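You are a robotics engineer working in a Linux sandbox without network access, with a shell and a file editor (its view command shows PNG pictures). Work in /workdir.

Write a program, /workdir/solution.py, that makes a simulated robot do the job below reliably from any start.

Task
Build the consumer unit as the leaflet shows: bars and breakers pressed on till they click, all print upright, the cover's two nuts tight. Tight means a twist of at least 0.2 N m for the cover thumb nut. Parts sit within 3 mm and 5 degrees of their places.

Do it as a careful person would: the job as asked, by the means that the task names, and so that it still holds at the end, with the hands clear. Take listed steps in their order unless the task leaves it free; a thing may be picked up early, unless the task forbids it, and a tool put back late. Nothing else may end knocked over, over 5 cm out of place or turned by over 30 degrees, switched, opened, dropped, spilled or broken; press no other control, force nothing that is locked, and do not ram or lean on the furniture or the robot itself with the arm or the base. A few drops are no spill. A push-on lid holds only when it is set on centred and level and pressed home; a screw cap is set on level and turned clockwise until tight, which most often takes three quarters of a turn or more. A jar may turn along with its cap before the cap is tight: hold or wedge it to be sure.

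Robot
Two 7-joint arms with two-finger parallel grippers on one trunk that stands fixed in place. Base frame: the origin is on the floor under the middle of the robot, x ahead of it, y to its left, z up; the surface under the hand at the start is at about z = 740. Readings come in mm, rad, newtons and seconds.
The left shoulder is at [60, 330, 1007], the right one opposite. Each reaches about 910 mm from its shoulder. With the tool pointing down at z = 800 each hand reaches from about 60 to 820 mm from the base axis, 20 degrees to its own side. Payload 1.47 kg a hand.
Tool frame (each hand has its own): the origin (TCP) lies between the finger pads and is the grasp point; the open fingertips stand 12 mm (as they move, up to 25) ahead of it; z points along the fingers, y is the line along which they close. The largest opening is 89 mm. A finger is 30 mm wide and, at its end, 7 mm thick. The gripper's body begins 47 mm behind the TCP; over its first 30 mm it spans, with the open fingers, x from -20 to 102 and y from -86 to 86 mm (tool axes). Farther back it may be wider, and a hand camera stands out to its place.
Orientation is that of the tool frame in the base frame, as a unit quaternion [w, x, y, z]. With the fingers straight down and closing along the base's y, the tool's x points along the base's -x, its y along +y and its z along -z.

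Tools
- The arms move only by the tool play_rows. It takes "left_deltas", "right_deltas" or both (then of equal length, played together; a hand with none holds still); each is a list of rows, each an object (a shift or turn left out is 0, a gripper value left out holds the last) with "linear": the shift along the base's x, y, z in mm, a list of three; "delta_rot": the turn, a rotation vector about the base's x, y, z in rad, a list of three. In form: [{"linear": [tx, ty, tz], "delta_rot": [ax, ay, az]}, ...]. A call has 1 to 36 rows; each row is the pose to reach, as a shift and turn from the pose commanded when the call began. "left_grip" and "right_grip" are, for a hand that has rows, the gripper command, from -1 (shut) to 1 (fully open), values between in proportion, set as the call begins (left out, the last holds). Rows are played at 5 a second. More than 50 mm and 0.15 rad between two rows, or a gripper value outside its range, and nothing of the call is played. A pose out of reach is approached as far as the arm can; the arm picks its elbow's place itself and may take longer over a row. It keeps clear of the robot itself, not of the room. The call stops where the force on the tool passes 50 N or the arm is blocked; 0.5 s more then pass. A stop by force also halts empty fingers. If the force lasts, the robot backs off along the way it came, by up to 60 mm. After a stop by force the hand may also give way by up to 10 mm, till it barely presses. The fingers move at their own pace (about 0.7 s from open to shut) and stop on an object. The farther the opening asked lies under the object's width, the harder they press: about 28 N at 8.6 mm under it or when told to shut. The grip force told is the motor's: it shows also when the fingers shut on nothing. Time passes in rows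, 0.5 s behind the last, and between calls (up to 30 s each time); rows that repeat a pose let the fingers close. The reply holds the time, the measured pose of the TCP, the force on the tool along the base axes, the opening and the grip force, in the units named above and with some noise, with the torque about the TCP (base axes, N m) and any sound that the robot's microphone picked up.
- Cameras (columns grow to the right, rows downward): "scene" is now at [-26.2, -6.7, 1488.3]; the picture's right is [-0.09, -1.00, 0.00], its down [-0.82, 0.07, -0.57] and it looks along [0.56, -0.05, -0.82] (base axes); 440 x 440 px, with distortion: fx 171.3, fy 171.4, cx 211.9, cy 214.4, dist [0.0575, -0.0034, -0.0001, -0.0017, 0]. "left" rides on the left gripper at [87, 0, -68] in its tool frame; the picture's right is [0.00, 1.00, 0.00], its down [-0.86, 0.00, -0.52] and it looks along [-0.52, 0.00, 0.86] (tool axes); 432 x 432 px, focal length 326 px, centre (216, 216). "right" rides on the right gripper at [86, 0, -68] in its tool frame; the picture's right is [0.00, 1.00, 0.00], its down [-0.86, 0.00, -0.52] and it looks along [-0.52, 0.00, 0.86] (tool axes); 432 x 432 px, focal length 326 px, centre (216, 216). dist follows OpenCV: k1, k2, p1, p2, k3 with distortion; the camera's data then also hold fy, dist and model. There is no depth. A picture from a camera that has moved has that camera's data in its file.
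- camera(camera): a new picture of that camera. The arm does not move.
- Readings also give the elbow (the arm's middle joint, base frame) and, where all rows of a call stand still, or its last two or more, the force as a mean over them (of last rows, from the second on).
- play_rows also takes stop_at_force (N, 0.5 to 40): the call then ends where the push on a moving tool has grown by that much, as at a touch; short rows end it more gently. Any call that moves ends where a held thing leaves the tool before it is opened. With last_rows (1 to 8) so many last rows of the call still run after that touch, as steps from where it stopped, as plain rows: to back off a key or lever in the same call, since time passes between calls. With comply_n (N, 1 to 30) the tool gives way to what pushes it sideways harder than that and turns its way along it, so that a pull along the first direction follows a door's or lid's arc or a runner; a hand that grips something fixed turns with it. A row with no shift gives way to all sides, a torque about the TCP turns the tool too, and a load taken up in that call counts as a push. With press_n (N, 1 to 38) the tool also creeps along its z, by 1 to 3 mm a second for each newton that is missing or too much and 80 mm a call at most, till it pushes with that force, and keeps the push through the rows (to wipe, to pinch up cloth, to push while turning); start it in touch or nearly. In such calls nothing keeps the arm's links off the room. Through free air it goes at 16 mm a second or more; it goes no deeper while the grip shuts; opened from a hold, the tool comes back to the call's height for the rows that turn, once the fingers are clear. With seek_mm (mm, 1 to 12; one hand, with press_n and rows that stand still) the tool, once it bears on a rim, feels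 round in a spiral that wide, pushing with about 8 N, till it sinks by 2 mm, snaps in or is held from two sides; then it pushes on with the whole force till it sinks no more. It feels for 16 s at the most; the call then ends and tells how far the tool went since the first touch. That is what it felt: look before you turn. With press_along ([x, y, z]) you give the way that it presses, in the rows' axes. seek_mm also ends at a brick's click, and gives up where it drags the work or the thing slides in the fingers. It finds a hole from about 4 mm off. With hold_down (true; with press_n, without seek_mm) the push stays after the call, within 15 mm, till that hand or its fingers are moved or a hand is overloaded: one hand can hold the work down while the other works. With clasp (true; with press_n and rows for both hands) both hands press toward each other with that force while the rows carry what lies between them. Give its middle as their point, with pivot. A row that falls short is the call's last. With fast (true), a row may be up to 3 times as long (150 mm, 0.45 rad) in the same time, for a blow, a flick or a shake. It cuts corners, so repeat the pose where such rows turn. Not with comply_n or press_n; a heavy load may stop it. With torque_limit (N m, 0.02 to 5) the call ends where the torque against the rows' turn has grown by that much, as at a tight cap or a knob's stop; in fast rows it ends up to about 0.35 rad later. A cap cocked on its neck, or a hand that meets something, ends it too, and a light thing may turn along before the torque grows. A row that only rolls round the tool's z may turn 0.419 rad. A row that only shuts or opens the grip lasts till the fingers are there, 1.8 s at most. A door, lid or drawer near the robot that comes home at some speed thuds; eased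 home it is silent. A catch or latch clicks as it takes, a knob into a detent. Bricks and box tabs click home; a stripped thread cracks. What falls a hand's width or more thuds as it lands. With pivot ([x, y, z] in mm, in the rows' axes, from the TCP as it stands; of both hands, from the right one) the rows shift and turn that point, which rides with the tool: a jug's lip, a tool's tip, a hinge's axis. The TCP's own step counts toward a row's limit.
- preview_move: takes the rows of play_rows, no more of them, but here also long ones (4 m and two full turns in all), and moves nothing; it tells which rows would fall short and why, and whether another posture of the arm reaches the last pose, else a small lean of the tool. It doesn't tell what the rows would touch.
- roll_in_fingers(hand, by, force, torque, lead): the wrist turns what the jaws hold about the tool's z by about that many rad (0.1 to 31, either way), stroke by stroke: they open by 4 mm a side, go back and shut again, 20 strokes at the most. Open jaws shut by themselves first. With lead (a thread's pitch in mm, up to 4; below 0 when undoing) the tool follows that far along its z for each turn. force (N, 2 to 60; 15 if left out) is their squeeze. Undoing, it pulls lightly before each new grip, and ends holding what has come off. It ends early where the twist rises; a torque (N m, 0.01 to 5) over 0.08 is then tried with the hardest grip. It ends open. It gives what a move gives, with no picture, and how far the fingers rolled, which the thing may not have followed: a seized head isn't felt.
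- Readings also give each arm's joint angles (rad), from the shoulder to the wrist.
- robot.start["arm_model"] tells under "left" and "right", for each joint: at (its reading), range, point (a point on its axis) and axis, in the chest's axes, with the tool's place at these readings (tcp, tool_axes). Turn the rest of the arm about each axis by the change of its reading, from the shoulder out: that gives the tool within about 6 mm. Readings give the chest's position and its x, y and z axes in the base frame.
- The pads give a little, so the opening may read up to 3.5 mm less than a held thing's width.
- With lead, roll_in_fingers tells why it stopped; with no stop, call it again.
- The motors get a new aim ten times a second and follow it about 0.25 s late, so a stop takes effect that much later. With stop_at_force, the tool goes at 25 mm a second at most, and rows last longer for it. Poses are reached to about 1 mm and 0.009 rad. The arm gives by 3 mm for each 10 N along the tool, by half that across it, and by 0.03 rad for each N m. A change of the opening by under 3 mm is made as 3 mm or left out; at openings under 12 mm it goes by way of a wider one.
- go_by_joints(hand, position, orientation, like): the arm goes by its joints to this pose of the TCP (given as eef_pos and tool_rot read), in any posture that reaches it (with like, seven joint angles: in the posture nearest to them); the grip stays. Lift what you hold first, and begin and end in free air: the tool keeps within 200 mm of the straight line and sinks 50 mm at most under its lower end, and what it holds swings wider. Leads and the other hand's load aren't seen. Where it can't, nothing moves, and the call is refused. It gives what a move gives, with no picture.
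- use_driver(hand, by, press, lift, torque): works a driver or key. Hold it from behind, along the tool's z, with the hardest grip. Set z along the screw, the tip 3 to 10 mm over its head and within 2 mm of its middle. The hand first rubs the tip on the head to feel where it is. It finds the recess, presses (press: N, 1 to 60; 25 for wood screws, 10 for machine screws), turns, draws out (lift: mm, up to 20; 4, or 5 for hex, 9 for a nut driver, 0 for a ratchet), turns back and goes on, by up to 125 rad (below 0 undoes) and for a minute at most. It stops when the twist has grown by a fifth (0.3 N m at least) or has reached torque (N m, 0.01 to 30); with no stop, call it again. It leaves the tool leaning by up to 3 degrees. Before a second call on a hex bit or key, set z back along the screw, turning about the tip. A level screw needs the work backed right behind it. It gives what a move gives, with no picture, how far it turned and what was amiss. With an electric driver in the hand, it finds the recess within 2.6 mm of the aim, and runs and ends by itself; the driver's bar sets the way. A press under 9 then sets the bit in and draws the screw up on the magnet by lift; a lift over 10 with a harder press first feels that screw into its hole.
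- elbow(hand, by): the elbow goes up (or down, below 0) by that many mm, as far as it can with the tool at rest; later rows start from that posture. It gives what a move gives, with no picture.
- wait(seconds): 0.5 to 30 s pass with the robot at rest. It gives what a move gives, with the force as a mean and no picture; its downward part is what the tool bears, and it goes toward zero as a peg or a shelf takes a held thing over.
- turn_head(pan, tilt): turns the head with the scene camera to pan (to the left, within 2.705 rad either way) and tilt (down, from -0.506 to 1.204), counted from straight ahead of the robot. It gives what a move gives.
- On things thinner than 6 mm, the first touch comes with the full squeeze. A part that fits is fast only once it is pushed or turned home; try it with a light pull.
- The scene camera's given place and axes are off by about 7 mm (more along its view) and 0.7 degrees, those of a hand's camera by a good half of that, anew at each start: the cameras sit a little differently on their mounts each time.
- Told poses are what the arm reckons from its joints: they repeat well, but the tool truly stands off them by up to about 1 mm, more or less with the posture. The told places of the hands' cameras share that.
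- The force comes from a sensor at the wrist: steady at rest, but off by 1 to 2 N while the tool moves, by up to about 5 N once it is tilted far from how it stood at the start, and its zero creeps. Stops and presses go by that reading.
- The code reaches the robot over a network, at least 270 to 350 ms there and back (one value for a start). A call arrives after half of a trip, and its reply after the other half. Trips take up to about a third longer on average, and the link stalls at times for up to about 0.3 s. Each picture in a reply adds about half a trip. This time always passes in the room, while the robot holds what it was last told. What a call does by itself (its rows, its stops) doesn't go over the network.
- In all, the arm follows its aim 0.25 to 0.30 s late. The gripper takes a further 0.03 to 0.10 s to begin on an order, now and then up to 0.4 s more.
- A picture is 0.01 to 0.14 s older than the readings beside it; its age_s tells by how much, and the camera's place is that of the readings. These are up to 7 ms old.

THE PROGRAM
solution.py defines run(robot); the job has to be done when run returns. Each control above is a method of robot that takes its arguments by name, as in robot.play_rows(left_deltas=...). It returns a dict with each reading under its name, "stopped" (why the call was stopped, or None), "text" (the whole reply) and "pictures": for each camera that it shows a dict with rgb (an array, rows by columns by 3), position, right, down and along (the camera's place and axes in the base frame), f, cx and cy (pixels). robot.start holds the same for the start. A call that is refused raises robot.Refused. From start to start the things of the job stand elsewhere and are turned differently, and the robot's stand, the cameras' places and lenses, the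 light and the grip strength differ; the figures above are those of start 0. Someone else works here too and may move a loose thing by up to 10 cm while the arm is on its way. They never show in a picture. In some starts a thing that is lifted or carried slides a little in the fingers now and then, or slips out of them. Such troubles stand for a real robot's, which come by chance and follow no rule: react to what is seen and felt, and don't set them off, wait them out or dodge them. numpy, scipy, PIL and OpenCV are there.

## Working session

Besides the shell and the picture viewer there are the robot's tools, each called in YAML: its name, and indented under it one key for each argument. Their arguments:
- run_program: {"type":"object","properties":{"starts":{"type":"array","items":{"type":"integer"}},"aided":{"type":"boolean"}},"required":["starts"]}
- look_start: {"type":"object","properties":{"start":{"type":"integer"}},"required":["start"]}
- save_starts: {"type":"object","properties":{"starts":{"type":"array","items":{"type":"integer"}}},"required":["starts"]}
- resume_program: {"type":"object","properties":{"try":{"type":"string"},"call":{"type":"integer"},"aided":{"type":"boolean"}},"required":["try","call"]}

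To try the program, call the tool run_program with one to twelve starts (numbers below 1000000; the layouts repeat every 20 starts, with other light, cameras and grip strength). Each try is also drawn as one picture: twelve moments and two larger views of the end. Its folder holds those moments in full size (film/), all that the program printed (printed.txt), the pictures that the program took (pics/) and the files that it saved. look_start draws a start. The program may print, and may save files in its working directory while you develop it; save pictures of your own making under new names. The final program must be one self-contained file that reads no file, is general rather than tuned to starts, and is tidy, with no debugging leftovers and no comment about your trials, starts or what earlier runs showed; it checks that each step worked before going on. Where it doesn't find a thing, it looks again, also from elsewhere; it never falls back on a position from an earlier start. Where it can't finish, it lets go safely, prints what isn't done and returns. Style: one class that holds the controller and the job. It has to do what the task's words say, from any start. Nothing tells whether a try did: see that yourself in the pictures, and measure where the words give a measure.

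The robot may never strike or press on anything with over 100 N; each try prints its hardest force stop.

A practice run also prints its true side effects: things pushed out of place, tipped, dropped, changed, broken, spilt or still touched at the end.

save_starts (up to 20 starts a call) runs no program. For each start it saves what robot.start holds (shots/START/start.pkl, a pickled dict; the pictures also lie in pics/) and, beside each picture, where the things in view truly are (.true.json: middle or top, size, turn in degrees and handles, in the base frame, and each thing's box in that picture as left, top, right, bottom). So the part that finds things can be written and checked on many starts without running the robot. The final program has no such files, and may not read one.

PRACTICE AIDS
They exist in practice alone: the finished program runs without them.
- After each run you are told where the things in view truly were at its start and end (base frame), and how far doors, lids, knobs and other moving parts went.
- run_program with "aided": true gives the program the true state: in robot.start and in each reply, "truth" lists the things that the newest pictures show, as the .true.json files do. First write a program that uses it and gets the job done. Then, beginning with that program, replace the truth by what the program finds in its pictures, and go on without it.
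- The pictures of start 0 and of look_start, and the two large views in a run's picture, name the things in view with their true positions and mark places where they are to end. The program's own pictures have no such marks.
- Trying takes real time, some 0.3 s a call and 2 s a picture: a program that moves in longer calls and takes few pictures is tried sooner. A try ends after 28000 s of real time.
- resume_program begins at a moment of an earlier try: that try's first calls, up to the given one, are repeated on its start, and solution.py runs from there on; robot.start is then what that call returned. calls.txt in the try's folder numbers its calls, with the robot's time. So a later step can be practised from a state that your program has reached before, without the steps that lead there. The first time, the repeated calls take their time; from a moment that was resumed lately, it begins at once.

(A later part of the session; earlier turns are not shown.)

```bash
cd /workdir && wc -l src/* dev/*.py && cat mk.sh && cat src/p1*
```

```text
   173 src/p1_geometry.py
   259 src/p2_models.py
   288 src/p3_motion.py
   259 src/p4_vision.py
   171 src/p5_search.py
   150 src/p6_plan.py
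   234 src/p7_job.py
    55 dev/base.py
    40 dev/det.py
    16 dev/e1.py
    41 dev/e2.py
    32 dev/e3.py
    32 dev/e4.py
    16 dev/e5.py
    30 dev/e6.py
    14 dev/e7.py
    64 dev/hooks.py
    21 dev/hooks2.py
    59 dev/kin.py
    25 dev/lay.py
    27 dev/mb.py
    25 dev/mb2.py
    48 dev/mc.py
    78 dev/meas.py
    29 dev/mm.py
    16 dev/mont.py
    31 dev/off.py
    16 dev/rect.py
    17 dev/t1.py
    10 dev/t2.py
    11 dev/t3.py
    39 dev/t4.py
    25 dev/t5.py
    16 dev/t6.py
    34 dev/vt.py
  2401 total
#!/bin/sh
# mk.sh [final]: assemble solution.py from src/ (with the dev hooks unless "final")
cd /workdir
cat src/p*.py > solution.py
[ "$1" = final ] || cat dev/hooks.py >> solution.py
python -m py_compile solution.py && wc -l solution.py
"""Builds the consumer unit: three bars, seven modules, the cover and its two nuts.

Every thing is modelled as a few boxes. The same model serves to find it in the
hand cameras' pictures, to measure its pose from its edges, to choose grasps and
to keep the arms clear of it. Lengths are in mm, angles in rad; a pose is a 4x4
matrix, and a box is the 4x4 map of the cube [-1, 1]^3.
"""
import contextlib
import functools
import itertools
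from types import SimpleNamespace

import cv2
import numpy as np
from scipy.spatial.transform import Rotation

cv2.setNumThreads(1)

X, Y, Z = np.eye(3)
HANDS = ("left", "right")
OTHER = {"left": "right", "right": "left"}


# ---------------------------------------------------------------- geometry

def dot(a, b):
    return np.sum(a * b, axis=-1)


def length(v):
    return np.linalg.norm(v, axis=-1)


def unit(v):
    return v / np.maximum(length(v), 1e-12)[..., None]


def turn(axis, angle):
    """Rotation matrices about unit axes; both arguments broadcast."""
    angle = np.asarray(angle, float)[..., None, None]
    cross = np.cross(np.asarray(axis, float)[..., None, :], -np.eye(3))
    return np.eye(3) + np.sin(angle) * cross + (1 - np.cos(angle)) * (cross @ cross)


def turn_vector(rotation):
    return Rotation.from_matrix(rotation).as_rotvec()


def squared(matrix):
    """The rotation nearest to a matrix."""
    u, _, v = np.linalg.svd(matrix)
    return u @ v


def rotate(rotation, v):
    return (rotation @ np.asarray(v, float)[..., None])[..., 0]


def frame(rotation=np.eye(3), position=(0, 0, 0)):
    rotation, position = np.asarray(rotation, float), np.asarray(position, float)
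    pose = np.zeros(np.broadcast_shapes(rotation.shape[:-2], position.shape[:-1]) + (4, 4))
    pose[..., :3, :3], pose[..., :3, 3], pose[..., 3, 3] = rotation, position, 1
    return pose


def shift(v):
    return frame(position=v)


def spin(axis, angle, about=(0, 0, 0)):
    """The pose change that turns about an axis through a point."""
    rotation = turn(axis, angle)
    return frame(rotation, about - rotate(rotation, about))


def place(pose, points):
    return rotate(pose[..., :3, :3], points) + pose[..., :3, 3]


def inverse(pose):
    return np.linalg.inv(pose)


def apart(a, b, point=(0, 0, 0)):
    """How far two poses put a point apart, and the angle between them."""
    return length(place(a, point) - place(b, point)), length(turn_vector(a[:3, :3] @ b[:3, :3].T))


def angle_about(axis, p, q):
    """The turn about an axis that brings p toward q."""
    return np.arctan2(dot(axis, np.cross(p, q)), dot(p, q) - dot(axis, p) * dot(axis, q))


def angles_for(h, axis, p, value):
    """The two turns of p about an axis after which h . p equals a value (NaN if none)."""
    fixed = dot(h, axis) * dot(axis, p)
    a, b = dot(h, p) - fixed, dot(h, np.cross(axis, p))
    cosine = (value - fixed) / np.maximum(np.hypot(a, b), 1e-9)
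    spread = np.where(abs(cosine) <= 1, np.arccos(np.clip(cosine, -1, 1)), np.nan)
    return np.arctan2(b, a) + np.stack([spread, -spread])


def box(x0, x1, y0, y1, z0, z1):
    low, high = np.array([x0, y0, z0], float), np.array([x1, y1, z1], float)
    return frame(np.diag(abs(high - low) / 2), (low + high) / 2)


def beam(a, b, half_width, half_thickness, side=X, overhang=0.0):
    """Boxes that run from a to b, with their width as nearly along `side` as can be."""
    a, b = np.asarray(a, float), np.asarray(b, float)
    along = unit(b - a)
    normal = unit(np.cross(along, side) + 1e-6)
    columns = [np.cross(normal, along) * half_width, normal * half_thickness,
               (b - a) / 2 + along * overhang]
    return frame(np.stack(columns, -1), (a + b) / 2)


def extent(boxes):
    """Half the size of the boxes along the axes of the frame they are given in."""
    return abs(boxes[..., :3, :3]).sum(-1)


def lowest(boxes):
    return (boxes[..., 2, 3] - extent(boxes)[..., 2]).min(-1)


def separation(a, b):
    """A lower bound on the distance of paired boxes; below zero they overlap."""
    edges_a, edges_b = a[:, :3, :3], b[:, :3, :3]
    axes_a, axes_b = unit(edges_a.swapaxes(1, 2)), unit(edges_b.swapaxes(1, 2))
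    crossed = np.cross(axes_a[:, :, None], axes_b[:, None]).reshape(-1, 9, 3)
    axes = np.concatenate([axes_a, axes_b, unit(crossed + 1e-9)], 1)
    between = abs(axes @ (b[:, :3, 3:] - a[:, :3, 3:]))[..., 0]
    return (between - abs(axes @ edges_a).sum(-1) - abs(axes @ edges_b).sum(-1)).max(-1)


def clearance(movers, obstacles, cap=20.0):
    """For each set of boxes (..., n, 4, 4), its distance from the obstacles, up to a cap."""
    sets = movers.reshape((-1,) + movers.shape[-3:])
    result = np.full(len(sets), float(cap))
    centres, halves = obstacles[:, :3, 3].astype("f4"), extent(obstacles).astype("f4")
    for first in range(0, len(sets), 64):
        chunk = sets[first:first + 64]
        own_centres, own_halves = chunk[..., :3, 3].astype("f4"), extent(chunk).astype("f4")
        near = np.ones(chunk.shape[:2] + (len(obstacles),), bool)
        for k in range(3):
            near &= (abs(own_centres[..., k, None] - centres[:, k])
                     < own_halves[..., k, None] + halves[:, k] + cap)
        i, j, k = np.nonzero(near)
        if len(i):
            np.minimum.at(result, first + i, separation(chunk[i, j], obstacles[k]))
    return result.reshape(movers.shape[:-3])


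def hidden(points, eye, boxes, skin=0.25):
    """Which points have a box between them and the eye; the boxes' outer skin is clear."""
    if not len(points):
        return np.zeros(0, bool)
    middle = points.mean(0)
    sight = eye - middle
    offsets = boxes[:, :3, 3] - middle
    nearest = np.clip(offsets @ sight / (sight @ sight), 0, 1)[:, None] * sight
    boxes = boxes[length(offsets - nearest) < length(extent(boxes)) + length(points - middle).max()]
    into = inverse(boxes).astype("f4")
    bound = np.maximum(1 - skin / np.linalg.norm(boxes[:, :3, :3], axis=1), 0.01)[..., None].astype("f4")
    start = into[:, :3, :3] @ points.T.astype("f4") + into[:, :3, 3:]
    way = place(into, eye).astype("f4")[..., None] - start
    way[way == 0] = 1e-9
    a, b = (-bound - start) / way, (bound - start) / way
    enter, leave = np.minimum(a, b).max(1), np.maximum(a, b).min(1)
    return ((leave > np.maximum(enter, 0)) & (enter < 1)).any(0)
```

```bash
cd /workdir && cat src/p2*
```

```text
# ---------------------------------------------------------------- models

# Each material's red, green and blue as shares of the largest of the three.
TINTS = {
    "white": (1.0, 1.0, 1.0), "black": (1.0, 1.0, 1.0), "wood": (1.0, 0.85, 0.63),
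    "red": (1.0, 0.22, 0.21), "orange": (1.0, 0.53, 0.24), "yellow": (1.0, 0.83, 0.2),
    "green": (0.33, 1.0, 0.47), "blue": (0.29, 0.5, 1.0), "purple": (0.69, 0.39, 1.0),
    "brass": (1.0, 0.82, 0.38),
}
UPRIGHT = [np.eye(3)]
ON_A_SIDE = list(turn(Y, [np.pi / 2, -np.pi / 2]))
ON_AN_END = list(turn(X, [np.pi / 2, -np.pi / 2]))
FULL_OPENING = 88.9


def ring(centre, axis, radius, count=16):
    """Points on a circle and its direction at each."""
    spokes = rotate(turn(axis, np.arange(count) * 2 * np.pi / count), np.roll(axis, 1))
    return centre + radius * spokes, np.cross(axis, spokes)


def line(a, b, count):
    """Points on a straight edge and its direction at each."""
    points = np.linspace(a, b, count)
    return points, np.tile(unit(points[-1] - points[0]), (count, 1))


def make_shape(parts, rests, step, marks=(), box_edges=True, **traits):
    """Samples the visible edges and faces of a union of (material, box) parts.

    A later part covers an earlier one, and parts 1 mm thin are only paint. `marks` are
    further edges and `rests` the rotations in which the thing can lie on the table.
    Its traits are: `pinches`, the (box, axis) pairs that it may be gripped across;
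    `slides`, sideways offsets of the fingers there; `yaws`, the range in which it may be
    turned on the table; `twins`, in how many turns it fits its place; and `entry`, the
    height above its place from which it passes close by other things.
    """
    boxes = np.array([b for _, b in parts])
    materials = np.array(["air"] + [m for m, _ in parts])
    into = inverse(boxes)[:, None]

    def material_at(points):
        inside = (abs(place(into, points)) <= 1).all(-1)
        return materials[(inside * np.arange(1, len(boxes) + 1)[:, None]).max(0)]

    def spread(half):
        count = max(1, round(2 * length(half) / step))
        return ((np.arange(count) + 0.5) / count * 2 - 1)[:, None] * half

    def inset(half):
        span = max(length(half) - 1.8, 0)
        return np.linspace(-span, span, 2 + int(span / step))[:, None] * unit(half)

    edges, faces = list(marks), []
    for material, b in parts:
        centre = b[:3, 3]
        for k in range(3):
            u, v, w = np.roll(b[:3, :3].T, k, axis=0)
            for su, sv in itertools.product((-1, 1), repeat=2):
                points = centre + su * u + sv * v + spread(w)
                around = np.array([material_at(points + 0.3 * (i * unit(u) + j * unit(v)))
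                                   for i, j in ((1, 1), (1, -1), (-1, -1), (-1, 1))])
                air = (around == "air").sum(0)
                mixed = ((around != "air") & (around != material)).any(0)
                points = points[(air == 3) | (mixed & (air > 0))]
                if box_edges:
                    edges.append((points, np.tile(unit(w), (len(points), 1))))
            for side in (w, -w):
                points = centre + side + (inset(u)[:, None] + inset(v)).reshape(-1, 3)
                points = points[(material_at(points + 0.3 * unit(side)) == "air")
                                & (material_at(points - 0.3 * unit(side)) == material)]
                if min(length(u), length(v)) > 2.2 and (material in TINTS or material == "paint"):
                    faces.append((points, np.tile(unit(side), (len(points), 1)),
                                  np.full(len(points), material, "U8")))
    edge_points, edge_ways = map(np.concatenate, zip(*edges))
    distinct = np.sort(np.unique(np.round(edge_points, 1), axis=0, return_index=True)[1])
    face_points, face_normals, face_materials = map(np.concatenate, zip(*faces))
    volumes = abs(np.linalg.det(boxes))
    solid = np.array([np.linalg.norm(b[:3, :3], axis=0).min() > 0.51 for b in boxes])
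    return SimpleNamespace(
        **{"slides": [0], "yaws": (-np.pi, np.pi), "twins": 1, **traits},
        parts=parts, boxes=boxes[solid], rests=rests, box_edges=box_edges, grasps=None,
        centre=volumes @ boxes[:, :3, 3] / volumes.sum(), radius=length(edge_points[:, :2]).max(),
        edges=edge_points[distinct], edge_ways=edge_ways[distinct],
        faces=face_points, normals=face_normals, materials=face_materials)


def module_shape(width):
    """A breaker or switch: x across the rail's slot, the toggle toward -y, z up."""
    w = width / 2
    body, nose = box(-w, w, -40, 40, 5, 44), box(-w, w, -22.5, 22.5, 44, 62)
    parts = [("white", body), ("white", nose),
             ("white", box(-w, w, -40, -18.5, 0, 5)), ("white", box(-w, w, 18.5, 40, 0, 5)),
             ("paint", box(2.5 - w, w - 2.5, -21, -10, 62, 70)),
             ("paint", box(0.8 - w, w - 0.8, 4, 21.7, 61, 62))]
    return make_shape(parts, UPRIGHT + ON_A_SIDE + ON_AN_END, 3.0, entry=25, pinches=[
        (nose, 1), (body, 1), (body, 0),
        (box(-w, w, -40, -23, 0, 44), 2), (box(-w, w, 23, 40, 0, 44), 2)])


def terminal_shape():
    body = box(-40, 40, -7, 7, 0, 16)
    parts = [("paint", body), ("brass", box(-34, 34, -4, 4, 16, 25))]
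    return make_shape(parts, UPRIGHT + ON_AN_END[:1], 3.0, twins=2, entry=12,
                      pinches=[(body, 1), (body, 0), (box(-34, 34, -4, 4, 0, 27), 2)])


def busbar_shape():
    body = box(-80, 80, -6, 6, 0, 20)
    teeth = [("copper", box(x - 4.5, x + 4.5, -3, 3, 20, 27)) for x in range(-72, 73, 18)]
    return make_shape([("paint", body)] + teeth, UPRIGHT + ON_AN_END[:1], 3.0, twins=2, entry=12,
                      pinches=[(body, 1), (box(-76, 76, -5, 5, 0, 27), 2)])


def nut_shape():
    parts = [("brass", box(-12.2, 12.2, -4.6, 4.6, 0, 16)), ("brass", box(-4.6, 4.6, -12.2, 12.2, 0, 16)),
             ("brass", box(-9.2, 9.2, -9.2, 9.2, 0, 16)), ("black", box(-2.3, 2.3, -2.3, 2.3, 15, 16))]
    rings = [ring(15.6 * Z, Z, 12.8, 28), ring(0.5 * Z, Z, 12.8, 28), ring(16 * Z, Z, 3, 10)]
    across = box(-NUT_WIDTH / 2, NUT_WIDTH / 2, -1.5, 1.5, 5.5, NUT_HEIGHT)
    return make_shape(parts, UPRIGHT, 3.0, rings, box_edges=False, yaws=(0, 0), twins=8, entry=11, slides=[-10, 0, 10],
                      pinches=[(spin(Z, k * np.pi / 8) @ across, 0) for k in range(8)])


def cover_shape():
    ribs = [box(-80, 80, y - 6, y + 6, 3, 21) for y in (42, -58)]
    parts = [("white", box(-118, 118, 15.5, 100, 0, 3)), ("white", box(-118, 118, -100, -31.5, 0, 3)),
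             ("white", box(-118, -82, -31.5, 15.5, 0, 3)), ("white", box(82, 118, -31.5, 15.5, 0, 3)),
             ("yellow", box(-75, 75, -89, -77, 2, 3))] + [("grey", rib) for rib in ribs]
    rings = [ring(np.array([x, 0, 3]), Z, 4, 10) for x in (-STUD_X, STUD_X)]
    return make_shape(parts, UPRIGHT, 5.0, rings, entry=28, pinches=[(ribs[0], 1)])


def base_shape(added=()):
    """The base and the parts added to it: x runs toward the main switch, y toward the terminal bars."""
    parts = [("white", box(-115, 115, -97, 97, 0, 3)), ("metal", box(-81.8, 81.8, -25.5, 9.5, 11.2, 12.3))]
    rings = []
    for s in (-1, 1):
        parts += [("white", box(-118, 118, s * 97, s * 100, 0, RIM)),
                  ("white", box(s * 115, s * 118, -97, 97, 0, RIM)),
                  ("black", box(s * 81.8, s * 86.4, -27.5, 11.5, 3, 29.5)),
                  ("black", box(s * 80.8, s * 83.3, -64.7, -48.8, 3, 11.7)),
                  ("black", box(s * 67, s * 80.8, -64.7, -62.2, 3, 11.7))]
        for x in (-52, 52):
            parts.append(("black", box(x + s * 40.8, x + s * 43.3, 47.8, 68.2, 3, 11.7)))
            parts += [("black", box(x + s * 27, x + s * 40.8, y, y + 2.5, 3, 11.7)) for y in (47.8, 65.7)]
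        rings += [ring(np.array([x, s * y, 28]), Y, 12) for x in (-70, 0, 70) for y in (97, 100.4)]
    for name, kind in KINDS.items():
        if name in BARS:
            x, y, half = kind.seat[0], kind.seat[1], (80, 6) if name == "busbar" else (40, 7)
            parts.append((kind.paint, box(x - half[0], x + half[0], y - half[1], y + half[1], 2.3, 3.3)))
        elif name in MODULES:
            x, half = kind.seat[0], 17 if kind.shape == "double" else 8
            parts.append((kind.paint, box(x - half, x + half, -6.7, 3.9, 12, 13)))
    shape = make_shape(parts + list(added), UPRIGHT, 6.0, rings)
    posts = [box(x - r, x + r, -r, r, 3, top) for x in (-STUD_X, STUD_X) for r, top in ((5.3, RIM), (3, STUD_TOP))]
    shape.boxes = np.concatenate([shape.boxes, posts])
    return shape


def leaflet_shape():
    """A board that faces the robot and leans back over its foot, with bare table before it."""
    parts = [("wood", box(-260, 260, -125, -100, -0.9, 0)), ("foot", box(-210, 210, -94, 96.5, 0, 2)),
             ("white", beam((0, -95, 1), (0, 93, 264), 210, 1))]
    parts += [("wood", box(s * 215, s * 260, -100, 0, -0.9, 0)) for s in (-1, 1)]
    marks = [line((-208, -96.5, 1), (208, -96.5, 1), 50)]
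    for x in (-210.3, 210.3):
        marks += [line((x, -90, 2), (x, 94, 2), 20), line((x, -93, 6), (x, 90, 262), 30)]
    return make_shape(parts, UPRIGHT, 12.0, marks, box_edges=False, yaws=(-2.6, -0.5))


def finger_tip(opening):
    """How far the fingertips stand ahead of the TCP."""
    return np.sqrt(55 ** 2 - (opening / 2 - 9) ** 2) - 29.2


def gripper_boxes(opening):
    """The gripper in its tool frame: two pads first, then the rest from front to back."""
    w, tip = opening / 2, finger_tip(opening)
    elbow_y, elbow_z = 52 + 0.7 * w, -44 - 0.013 * w * w
    sides = [[box(-15, 15, s * w, s * (w + 7), tip - 42, tip),
              box(-8, 8, s * (w + 7), s * (w + 14.5), tip - 42, tip - 9),
              box(-14, 14, s * (w + 1), s * (w + 20), -50, tip - 40),
              beam((0, s * (w + 14), tip - 46), (0, s * elbow_y, elbow_z), 11, 7, overhang=3)] for s in (-1, 1)]
    return np.array([b for pair in zip(*sides) for b in pair] + [
        box(-25, 33, -55, 55, -100, -47), box(-9, 9, -elbow_y - 4, elbow_y + 4, -90, elbow_z),
        box(74, 110, -15, 15, -101, -66), box(33, 80, -7, 7, -128, -90), box(-58, -25, -22, 22, -123, -81),
        box(-39, 39, -53, 53, -150, -100), box(-43, 43, -43, 43, -200, -150)])


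def make_grasps(shape):
    """Tool poses in a shape's frame at which the pads bear well on one of its pinches.

    Grasps of one group differ only a little in where they take hold.
    """
    def grid(u, v, inset, spacing, most):
        rows = []
        for half in (u, v):
            span = max(length(half) - inset, 0)
            count = min(2 * round(span / spacing) + 1, most)
            rows.append(np.linspace(-span, span, count)[:, None] * unit(half) * (count > 1))
        return (rows[0][:, None] + rows[1]).reshape(-1, 3)

    found, turns = [], np.arange(24) * np.pi / 12
    for b, k in shape.pinches:
        closing, u, v = np.roll(b[:3, :3].T, -k, axis=0)
        width, area = 2 * length(closing), 4 * length(u) * length(v)
        tips, spots = b[:3, 3] + grid(u, v, 1.5, 3.7, 15), b[:3, 3] + grid(u, v, 0.8, 1.6, 61)
        boxes = gripper_boxes(width + 0.6)
        for y, angle, slide in itertools.product((unit(closing), -unit(closing)), turns, shape.slides):
            z = turn(y, angle) @ unit(u)
            axes = np.stack([np.cross(y, z), y, z], 1)
            tools = frame(axes, tips + slide * axes[:, 0] - finger_tip(width) * z)
            local = (spots - tips[:, None]) @ axes
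            on_pad = (abs(local[..., 0] - slide) < 15) & (local[..., 2] < 0) & (local[..., 2] > -36)
            bearing = np.minimum(on_pad.mean(1) * area / min(area, 260), 1)
            keep = bearing > 0.4
            keep[keep] = ((clearance(tools[keep, None] @ boxes[:2], shape.boxes, 1) > 0.1)
                          & (clearance(tools[keep, None] @ boxes[2:], shape.boxes, 3) > 2))
            contacts = on_pad[keep] @ spots / on_pad[keep].sum(1)[:, None]
            lever = length(np.cross(contacts - shape.centre, y))
            costs = 2 * (1 - bearing[keep]) ** 2 + (lever / 45) ** 2 + (abs(slide) / 20) ** 2
            groups = 1000 * len(found) + np.round(contacts / 28) @ (100, 10, 1)
            found.append((tools[keep], np.full(keep.sum(), width), contacts, costs, groups))
    fields = ("tools", "widths", "contacts", "costs", "groups")
    return SimpleNamespace(**dict(zip(fields, map(np.concatenate, zip(*found)))))


def subset(grasps, index):
    return SimpleNamespace(**{field: values[[index]] for field, values in vars(grasps).items()})


RIM, STUD_X, STUD_TOP = 54.0, 101.0, 73.0
NOSE_TOP, THREAD_TOP, NUT_WIDTH, NUT_HEIGHT = 69.8, 65.0, 26.4, 16.0
BARS = ("busbar", "earth bar", "neutral bar")
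MODULES = ("main switch", "earth leakage module", "hob breaker", "oven breaker",
           "socket breaker", "fridge breaker", "light breaker")
NUTS = ("first nut", "second nut")

# Every thing's shape, the colour of its painted faces and its place in the base's frame.
KINDS = {name: SimpleNamespace(shape=shape, paint=paint, seat=seat and np.array(seat, float))
         for name, shape, paint, seat in [
    ("leaflet", "leaflet", None, None),
    ("base", "base", None, None),
    ("busbar", "busbar", "orange", (0, -55.5, 3)),
    ("earth bar", "terminal", "green", (52, 58, 3)),
    ("neutral bar", "terminal", "blue", (-52, 58, 3)),
    ("main switch", "double", "red", (63, -8, 7.8)),
    ("earth leakage module", "double", "yellow", (27, -8, 7.8)),
    ("hob breaker", "single", "black", (0, -8, 7.8)),
    ("oven breaker", "single", "purple", (-18, -8, 7.8)),
    ("socket breaker", "single", "blue", (-36, -8, 7.8)),
    ("fridge breaker", "single", "orange", (-54, -8, 7.8)),
    ("light breaker", "single", "green", (-72, -8, 7.8)),
    ("cover", "cover", None, (0, 0, RIM)),
    ("first nut", "nut", None, (STUD_X, 0, THREAD_TOP)),
    ("second nut", "nut", None, (-STUD_X, 0, THREAD_TOP)),
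]}
```

```bash
cd /workdir && cat src/p3*
```

```text
# ---------------------------------------------------------------- the robot and the job

TABLE = 740.0
CAMERA = frame(turn(Y, -0.543) @ turn(Z, np.pi / 2), (86.5, 0, -68))
WORKSPACE = ((150, -780), (1150, 700))
NO_BOXES = np.zeros((0, 4, 4))
STAND_OFF = 76.0      # from this far back, the camera looks straight at what is to be gripped
CARRY_HEIGHT = 92.0   # above the table, this clears everything but the leaflet
HAND_OVER_COST = 2.5
TIGHT = 0.3           # N m

# How far a pose may be off, along and about three axes, when it is fitted to a picture.
ON_TABLE = (30, 30, 1e-3, 1e-5, 1e-5, 0.5)
IN_HAND = (8, 0.3, 8, 0.01, 0.25, 0.01)
IN_SEAT = (2, 2, 5, 0.1, 0.1, 0.05)
IN_THE_AIR = (5, 5, 5, 0.1, 0.1, 0.1)
GOOD_FIT, POOR_FIT = 0.4, 0.15


class Builder:
    """Drives both arms through the job. A step that fails raises RuntimeError."""

    def __init__(self, robot):
        self.robot, self.state = robot, robot.start
        self.arms = {hand: self.read_arm(robot.start, hand) for hand in HANDS}
        self.shapes = {
            "single": module_shape(17.6), "double": module_shape(35.6), "terminal": terminal_shape(),
            "busbar": busbar_shape(), "nut": nut_shape(), "cover": cover_shape(),
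            "base": base_shape(), "leaflet": leaflet_shape()}
        self.table = TABLE
        self.mount = {hand: np.eye(4) for hand in HANDS}    # each camera's offset from its told pose
        self.gains = {hand: np.ones(3) for hand in HANDS}   # each camera's white balance
        self.poses = {}     # the things that rest on the table
        self.held = {}      # hand -> name, pose in the tool's frame, grasp
        self.lost = {}      # where things were before they went missing
        self.done = []
        self.spots = []     # places where the table has been seen to carry something
        self.clicked = False
        self.random = np.random.default_rng(0)

    # ------------------------------------------------------------ the arms' model

    @staticmethod
    def read_arm(start, hand):
        model = start["arm_model"][hand]
        chest = frame(np.transpose(start["chest axes"]), start["chest position"])
        axes, points = unit(rotate(chest[:3, :3], model["axis"])), place(chest, model["point"])
        wrist_end = points[6] + axes[6] * dot(points[5] - points[6], axes[6])
        links = {2: beam(points[1], points[3], 70, 60, axes[3], 50),
                 3: beam(points[3], points[4], 70, 55, axes[3], 45),
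                 5: beam(points[5], wrist_end, 70, 50, axes[5], 45)}
        return SimpleNamespace(
            at=np.array(model["at"]), limits=np.array(model["range"]), axes=axes, points=points, links=links,
            tool=chest @ frame(squared(np.transpose(model["tool_axes"])), model["tcp"]))

    def joint_motion(self, hand, joint, change):
        return spin(self.arms[hand].axes[joint], change, self.arms[hand].points[joint])

    def forward(self, hand, postures):
        """The tool's pose and the links' boxes at joint angles."""
        arm, motion, links = self.arms[hand], np.eye(4), []
        for joint in range(7):
            motion = motion @ self.joint_motion(hand, joint, postures[..., joint] - arm.at[joint])
            if joint in arm.links:
                links.append(motion @ arm.links[joint])
        return motion @ arm.tool, np.stack(links, -3)

    def postures(self, hand, tools):
        """The joint angles that reach each tool pose, for many angles of the last joint."""
        arm = self.arms[hand]
        w, shoulder, elbow, wrist = arm.axes, arm.points[0], arm.points[3], arm.points[4]
        upper, fore = elbow - shoulder, wrist - elbow
        d7 = np.linspace(*arm.limits[6], 64) - arm.at[6]
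        motion = (tools @ inverse(arm.tool))[:, None] @ self.joint_motion(hand, 6, -d7)
        v = rotate(motion[..., :3, :3].swapaxes(-1, -2), shoulder - motion[..., :3, 3]) - wrist
        d4 = angles_for(upper, w[3], fore, (dot(v, v) - upper @ upper - fore @ fore) / 2)
        d4 = d4[int(upper @ np.cross(w[3], fore) > 0)]
        u = place(self.joint_motion(hand, 3, -d4), shoulder) - wrist
        d6 = angles_for(w[4], w[5], v, dot(w[4], u))
        d5 = angle_about(w[4], rotate(turn(w[5], d6), v), u)
        rest = motion[..., :3, :3] @ (turn(w[3], d4) @ turn(w[4], d5) @ turn(w[5], d6)).swapaxes(-1, -2)
        third = rotate(rest, w[2])
        d2 = angles_for(w[0], w[1], w[2], dot(w[0], third))
        d1 = angle_about(w[0], rotate(turn(w[1], d2), w[2]), third)
        second = rotate(turn(w[1], -d2), rotate(turn(w[0], -d1), rotate(rest, w[1])))
        changes = np.stack(np.broadcast_arrays(d1, d2, angle_about(w[2], w[1], second), d4, d5, d6, d7), -1)
        middle = arm.limits.mean(1)
        angles = (arm.at + changes - middle + np.pi) % (2 * np.pi) - np.pi + middle
        return np.moveaxis(angles, 2, 0).reshape(len(tools), -1, 7)

    def strain(self, hand, postures):
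        """A posture's cost: near its limits, stretched out or with the elbow swung aside."""
        limits = self.arms[hand].limits
        margin = np.minimum(postures - limits[:, 0], limits[:, 1] - postures)
        cost = (10 * (np.maximum(0.5 - margin, 0) ** 2).sum(-1) + 8 * np.maximum(0.95 - postures[..., 3], 0) ** 2
                + 0.5 * postures[..., 2] ** 2 + 0.2 * postures[..., 4] ** 2)
        return np.where(margin.min(-1) > 0.15, cost, np.inf)

    def reach(self, hand, tools, hovers=None):
        """The cost of reaching each tool pose straight from its hover, and the posture there."""
        costs, chosen, now = [np.zeros(0)], [np.zeros((0, 7))], self.joints(hand)
        obstacles = self.obstacles()
        for first in range(0, len(tools), 40):
            postures = self.postures(hand, tools[first:first + 40])
            cost = self.strain(hand, postures) + 0.03 * np.nan_to_num((postures - now) ** 2).sum(-1)
            best = np.arange(len(cost)), cost.argmin(1)
            cost, posture = cost[best], np.nan_to_num(postures[best])
            cost[clearance(self.forward(hand, posture)[1], obstacles, 12) < 10] = np.inf
            if hovers is not None:
                postures = self.postures(hand, hovers[first:first + 40])
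                change = np.nan_to_num((postures - posture[:, None]) ** 2).sum(-1)
                extra = np.where(change < 1.5, 0.3 * self.strain(hand, postures) + change, np.inf)
                best = best[0], extra.argmin(1)
                cost, posture = cost + extra[best], np.nan_to_num(postures[best])
            costs.append(cost)
            chosen.append(posture)
        return np.concatenate(costs), np.concatenate(chosen)

    # ------------------------------------------------------------ what is where

    def tool(self, hand):
        quaternion = np.roll(self.state[hand + "_tool_rot"], -1)
        return frame(Rotation.from_quat(quaternion).as_matrix(), self.state[hand + "_eef_pos"])

    def joints(self, hand):
        return np.array(self.state[hand + "_joint angles"], float)

    def width(self, hand):
        return self.state[hand + "_width"]

    def force(self, hand):
        return np.array(self.state.get(hand + "_mean force") or self.state[hand + "_force"], float)

    def shape(self, name):
        return self.shapes[KINDS[name].shape]

    def hand_boxes(self, hand):
        """The gripper and what it holds, in the tool's frame."""
        boxes = gripper_boxes(self.width(hand))
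        if hand not in self.held:
            return boxes
        return np.concatenate([boxes, self.held[hand].pose @ self.shape(self.held[hand].name).boxes])

    def arm_boxes(self, hand, postures):
        tools, links = self.forward(hand, postures)
        return np.concatenate([tools[..., None, :, :] @ self.hand_boxes(hand), links], -3)

    def solids(self, *without):
        """The boxes of the things at rest."""
        return np.concatenate([NO_BOXES] + [pose @ self.shape(name).boxes
                                            for name, pose in self.poses.items() if name not in without])

    def obstacles(self, *without):
        """The table and the things on it; till the leaflet is found, all the room it could take."""
        boxes = [box(-200, 1500, -1200, 1200, self.table - 100, self.table)]
        if "leaflet" in self.poses:
            boxes.append(self.poses["leaflet"] @ beam((0, -95, 1), (0, 93, 264), 216, 7, overhang=6))
        else:
            boxes.append(box(600, 1500, -1200, 1200, self.table, self.table + 270))
        return np.concatenate([boxes, self.solids(*without)])

    # ------------------------------------------------------------ moving

    def command(self, control, **arguments):
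        """Calls one of the robot's controls and tells why it was stopped, if it was."""
        self.state = getattr(self.robot, control)(**arguments)
        self.clicked |= any(line.startswith("heard") and ("snap" in line or "click" in line)
                            for line in self.state["text"].splitlines())
        self.check_grips()
        return self.state["stopped"]

    def nudge(self, hand, way, swing=(0, 0, 0), step=30.0, roll=0.12, delay=0, hold=0, **options):
        """Shifts and turns the tool along a straight line, with still rows before and after."""
        way, swing = np.asarray(way, float), np.asarray(swing, float)
        count = int(np.clip(np.ceil(max(length(way) / step, length(swing) / roll)), 1, 36 - delay - hold))
        rows = [{"linear": (share * way).tolist(), "delta_rot": (share * swing).tolist()}
                for share in np.clip(np.arange(1 - delay, count + hold + 1) / count, 0, 1)]
        return self.command("play_rows", **{hand + "_deltas": rows}, **options)

    def glide(self, hand, goal, gain=1.0, **options):
        now = self.tool(hand)
        way, swing = goal[:3, 3] - now[:3, 3], turn_vector(goal[:3, :3] @ now[:3, :3].T)
        return self.nudge(hand, gain * way, gain * swing, **options)

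    def settle(self, hand, goal, point=(0, 0, 0), within=0.35):
        """Corrects the tool's pose till a point that rides with it is at its goal."""
        for _ in range(5):
            distance, angle = apart(self.tool(hand), goal, point)
            if distance < within and angle < 0.02 * within:
                break
            self.glide(hand, goal, 1.0 if distance > 2 else 0.8, step=10, hold=1)
        if apart(self.tool(hand), goal, point)[0] > 2.5:
            raise RuntimeError("the hand does not get to its place")

    @staticmethod
    def grip(hand, opening):
        return {hand + "_grip": float(np.clip(2 * opening / FULL_OPENING - 1, -1, 1))}

    def open_to(self, hand, opening):
        self.nudge(hand, (0, 0, 0), **self.grip(hand, opening))

    def check_grips(self):
        """Raises if a part has left the fingers, and notes where to look for it."""
        for hand, held in list(self.held.items()):
            if abs(self.width(hand) - held.grasp.widths[0] + 1) > 4:
                self.lost[held.name] = self.tool(hand)[:3, 3]
                del self.held[hand]
                raise RuntimeError("it slipped out of the fingers")

    def route(self, hand, goal):
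        """Postures by way of which the arm gets to a goal clear of everything."""
        start, limits = self.joints(hand), self.arms[hand].limits
        obstacles = np.concatenate([self.obstacles(), self.arm_boxes(OTHER[hand], self.joints(OTHER[hand]))])

        def room(postures):
            return clearance(self.arm_boxes(hand, postures), obstacles, 20)

        def clear(a, b):
            path = np.linspace(a, b, int(abs(b - a).max() / 0.05) + 3)
            allowed = np.minimum(ends[0] + 40 * length(path - start), ends[1] + 40 * length(path - goal))
            return (room(path) > np.minimum(allowed, 18) - 2).all()

        ends = room(np.array([start, goal]))
        if ends[1] < 1:
            raise RuntimeError("there is no room for the arm")
        if clear(start, goal):
            return [goal]
        detours = self.random.normal((0, -0.2, 0, 0, 0, 0, 0), (0.25, 0.2, 0.1, 0.25, 0.1, 0.3, 0.1), (90, 7))
        vias = start + self.random.choice((0, 0.5, 1), (90, 1)) * (goal - start) + detours
        vias = np.clip(vias[np.argsort(length(detours))], limits[:, 0] + 0.2, limits[:, 1] - 0.2)
        leaving, arriving = [], []
        for via in vias[room(vias) > 18]:
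            out, back = clear(start, via), clear(via, goal)
            if out and back:
                return [via, goal]
            leaving += [via] * int(out)
            arriving += [via] * int(back)
        for a, b in itertools.product(leaving[:8], arriving[:8]):
            if clear(a, b):
                return [a, b, goal]
        raise RuntimeError("there is no clear way for the arm")

    def swing(self, hand, goal, tool=None, splits=3):
        """Goes straight in joint space, in legs along which the tool stays near a straight line."""
        path = np.linspace(self.joints(hand), goal, 9)
        tools = self.forward(hand, path)[0]
        tool, points = tools[-1] if tool is None else tool, tools[:, :3, 3]
        straight = (length(points - np.linspace(points[0], points[-1], 9)).max() < 150
                    and points[:, 2].min() > points[[0, -1], 2].min() - 35)
        if straight or not splits:
            try:
                stopped = self.command(
                    "go_by_joints", hand=hand, position=tool[:3, 3].tolist(), like=goal.tolist(),
                    orientation=np.roll(Rotation.from_matrix(tool[:3, :3]).as_quat(), 1).tolist())
                if stopped:
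                    raise RuntimeError(f"the arm was stopped: {stopped}")
                return
            except self.robot.Refused:
                if not splits:
                    raise
        self.swing(hand, path[4], None, splits - 1)
        self.swing(hand, goal, tool, splits - 1)

    def travel(self, hand, posture, tool=None, make_way=True):
        """Takes an arm through free air to a posture, after the other one has made way."""
        other = OTHER[hand]
        path = self.arm_boxes(hand, np.linspace(self.joints(hand), posture, 8))
        if make_way and clearance(path, self.arm_boxes(other, self.joints(other)), 70).min() < 70:
            self.park(other)
        *vias, goal = self.route(hand, posture)
        for via in vias:
            self.swing(hand, via)
        self.swing(hand, goal, tool)

    def go_to(self, hand, tool, onward=None, make_way=True):
        """Travels to a tool pose, in a posture from which the arm can glide on to another."""
        cost, posture = self.reach(hand, tool[None]) if onward is None else self.reach(hand, onward[None], tool[None])
        if not np.isfinite(cost[0]):
            raise RuntimeError("a pose is out of reach")
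        self.travel(hand, posture[0], tool, make_way)

    def park(self, hand):
        side = 1 if hand == "left" else -1
        tool = frame(turn(Z, 0.5 * side) @ turn(X, np.pi), (360, 470 * side, self.table + 300))
        if apart(self.tool(hand), tool)[0] > 20:
            self.go_to(hand, tool, make_way=False)
```

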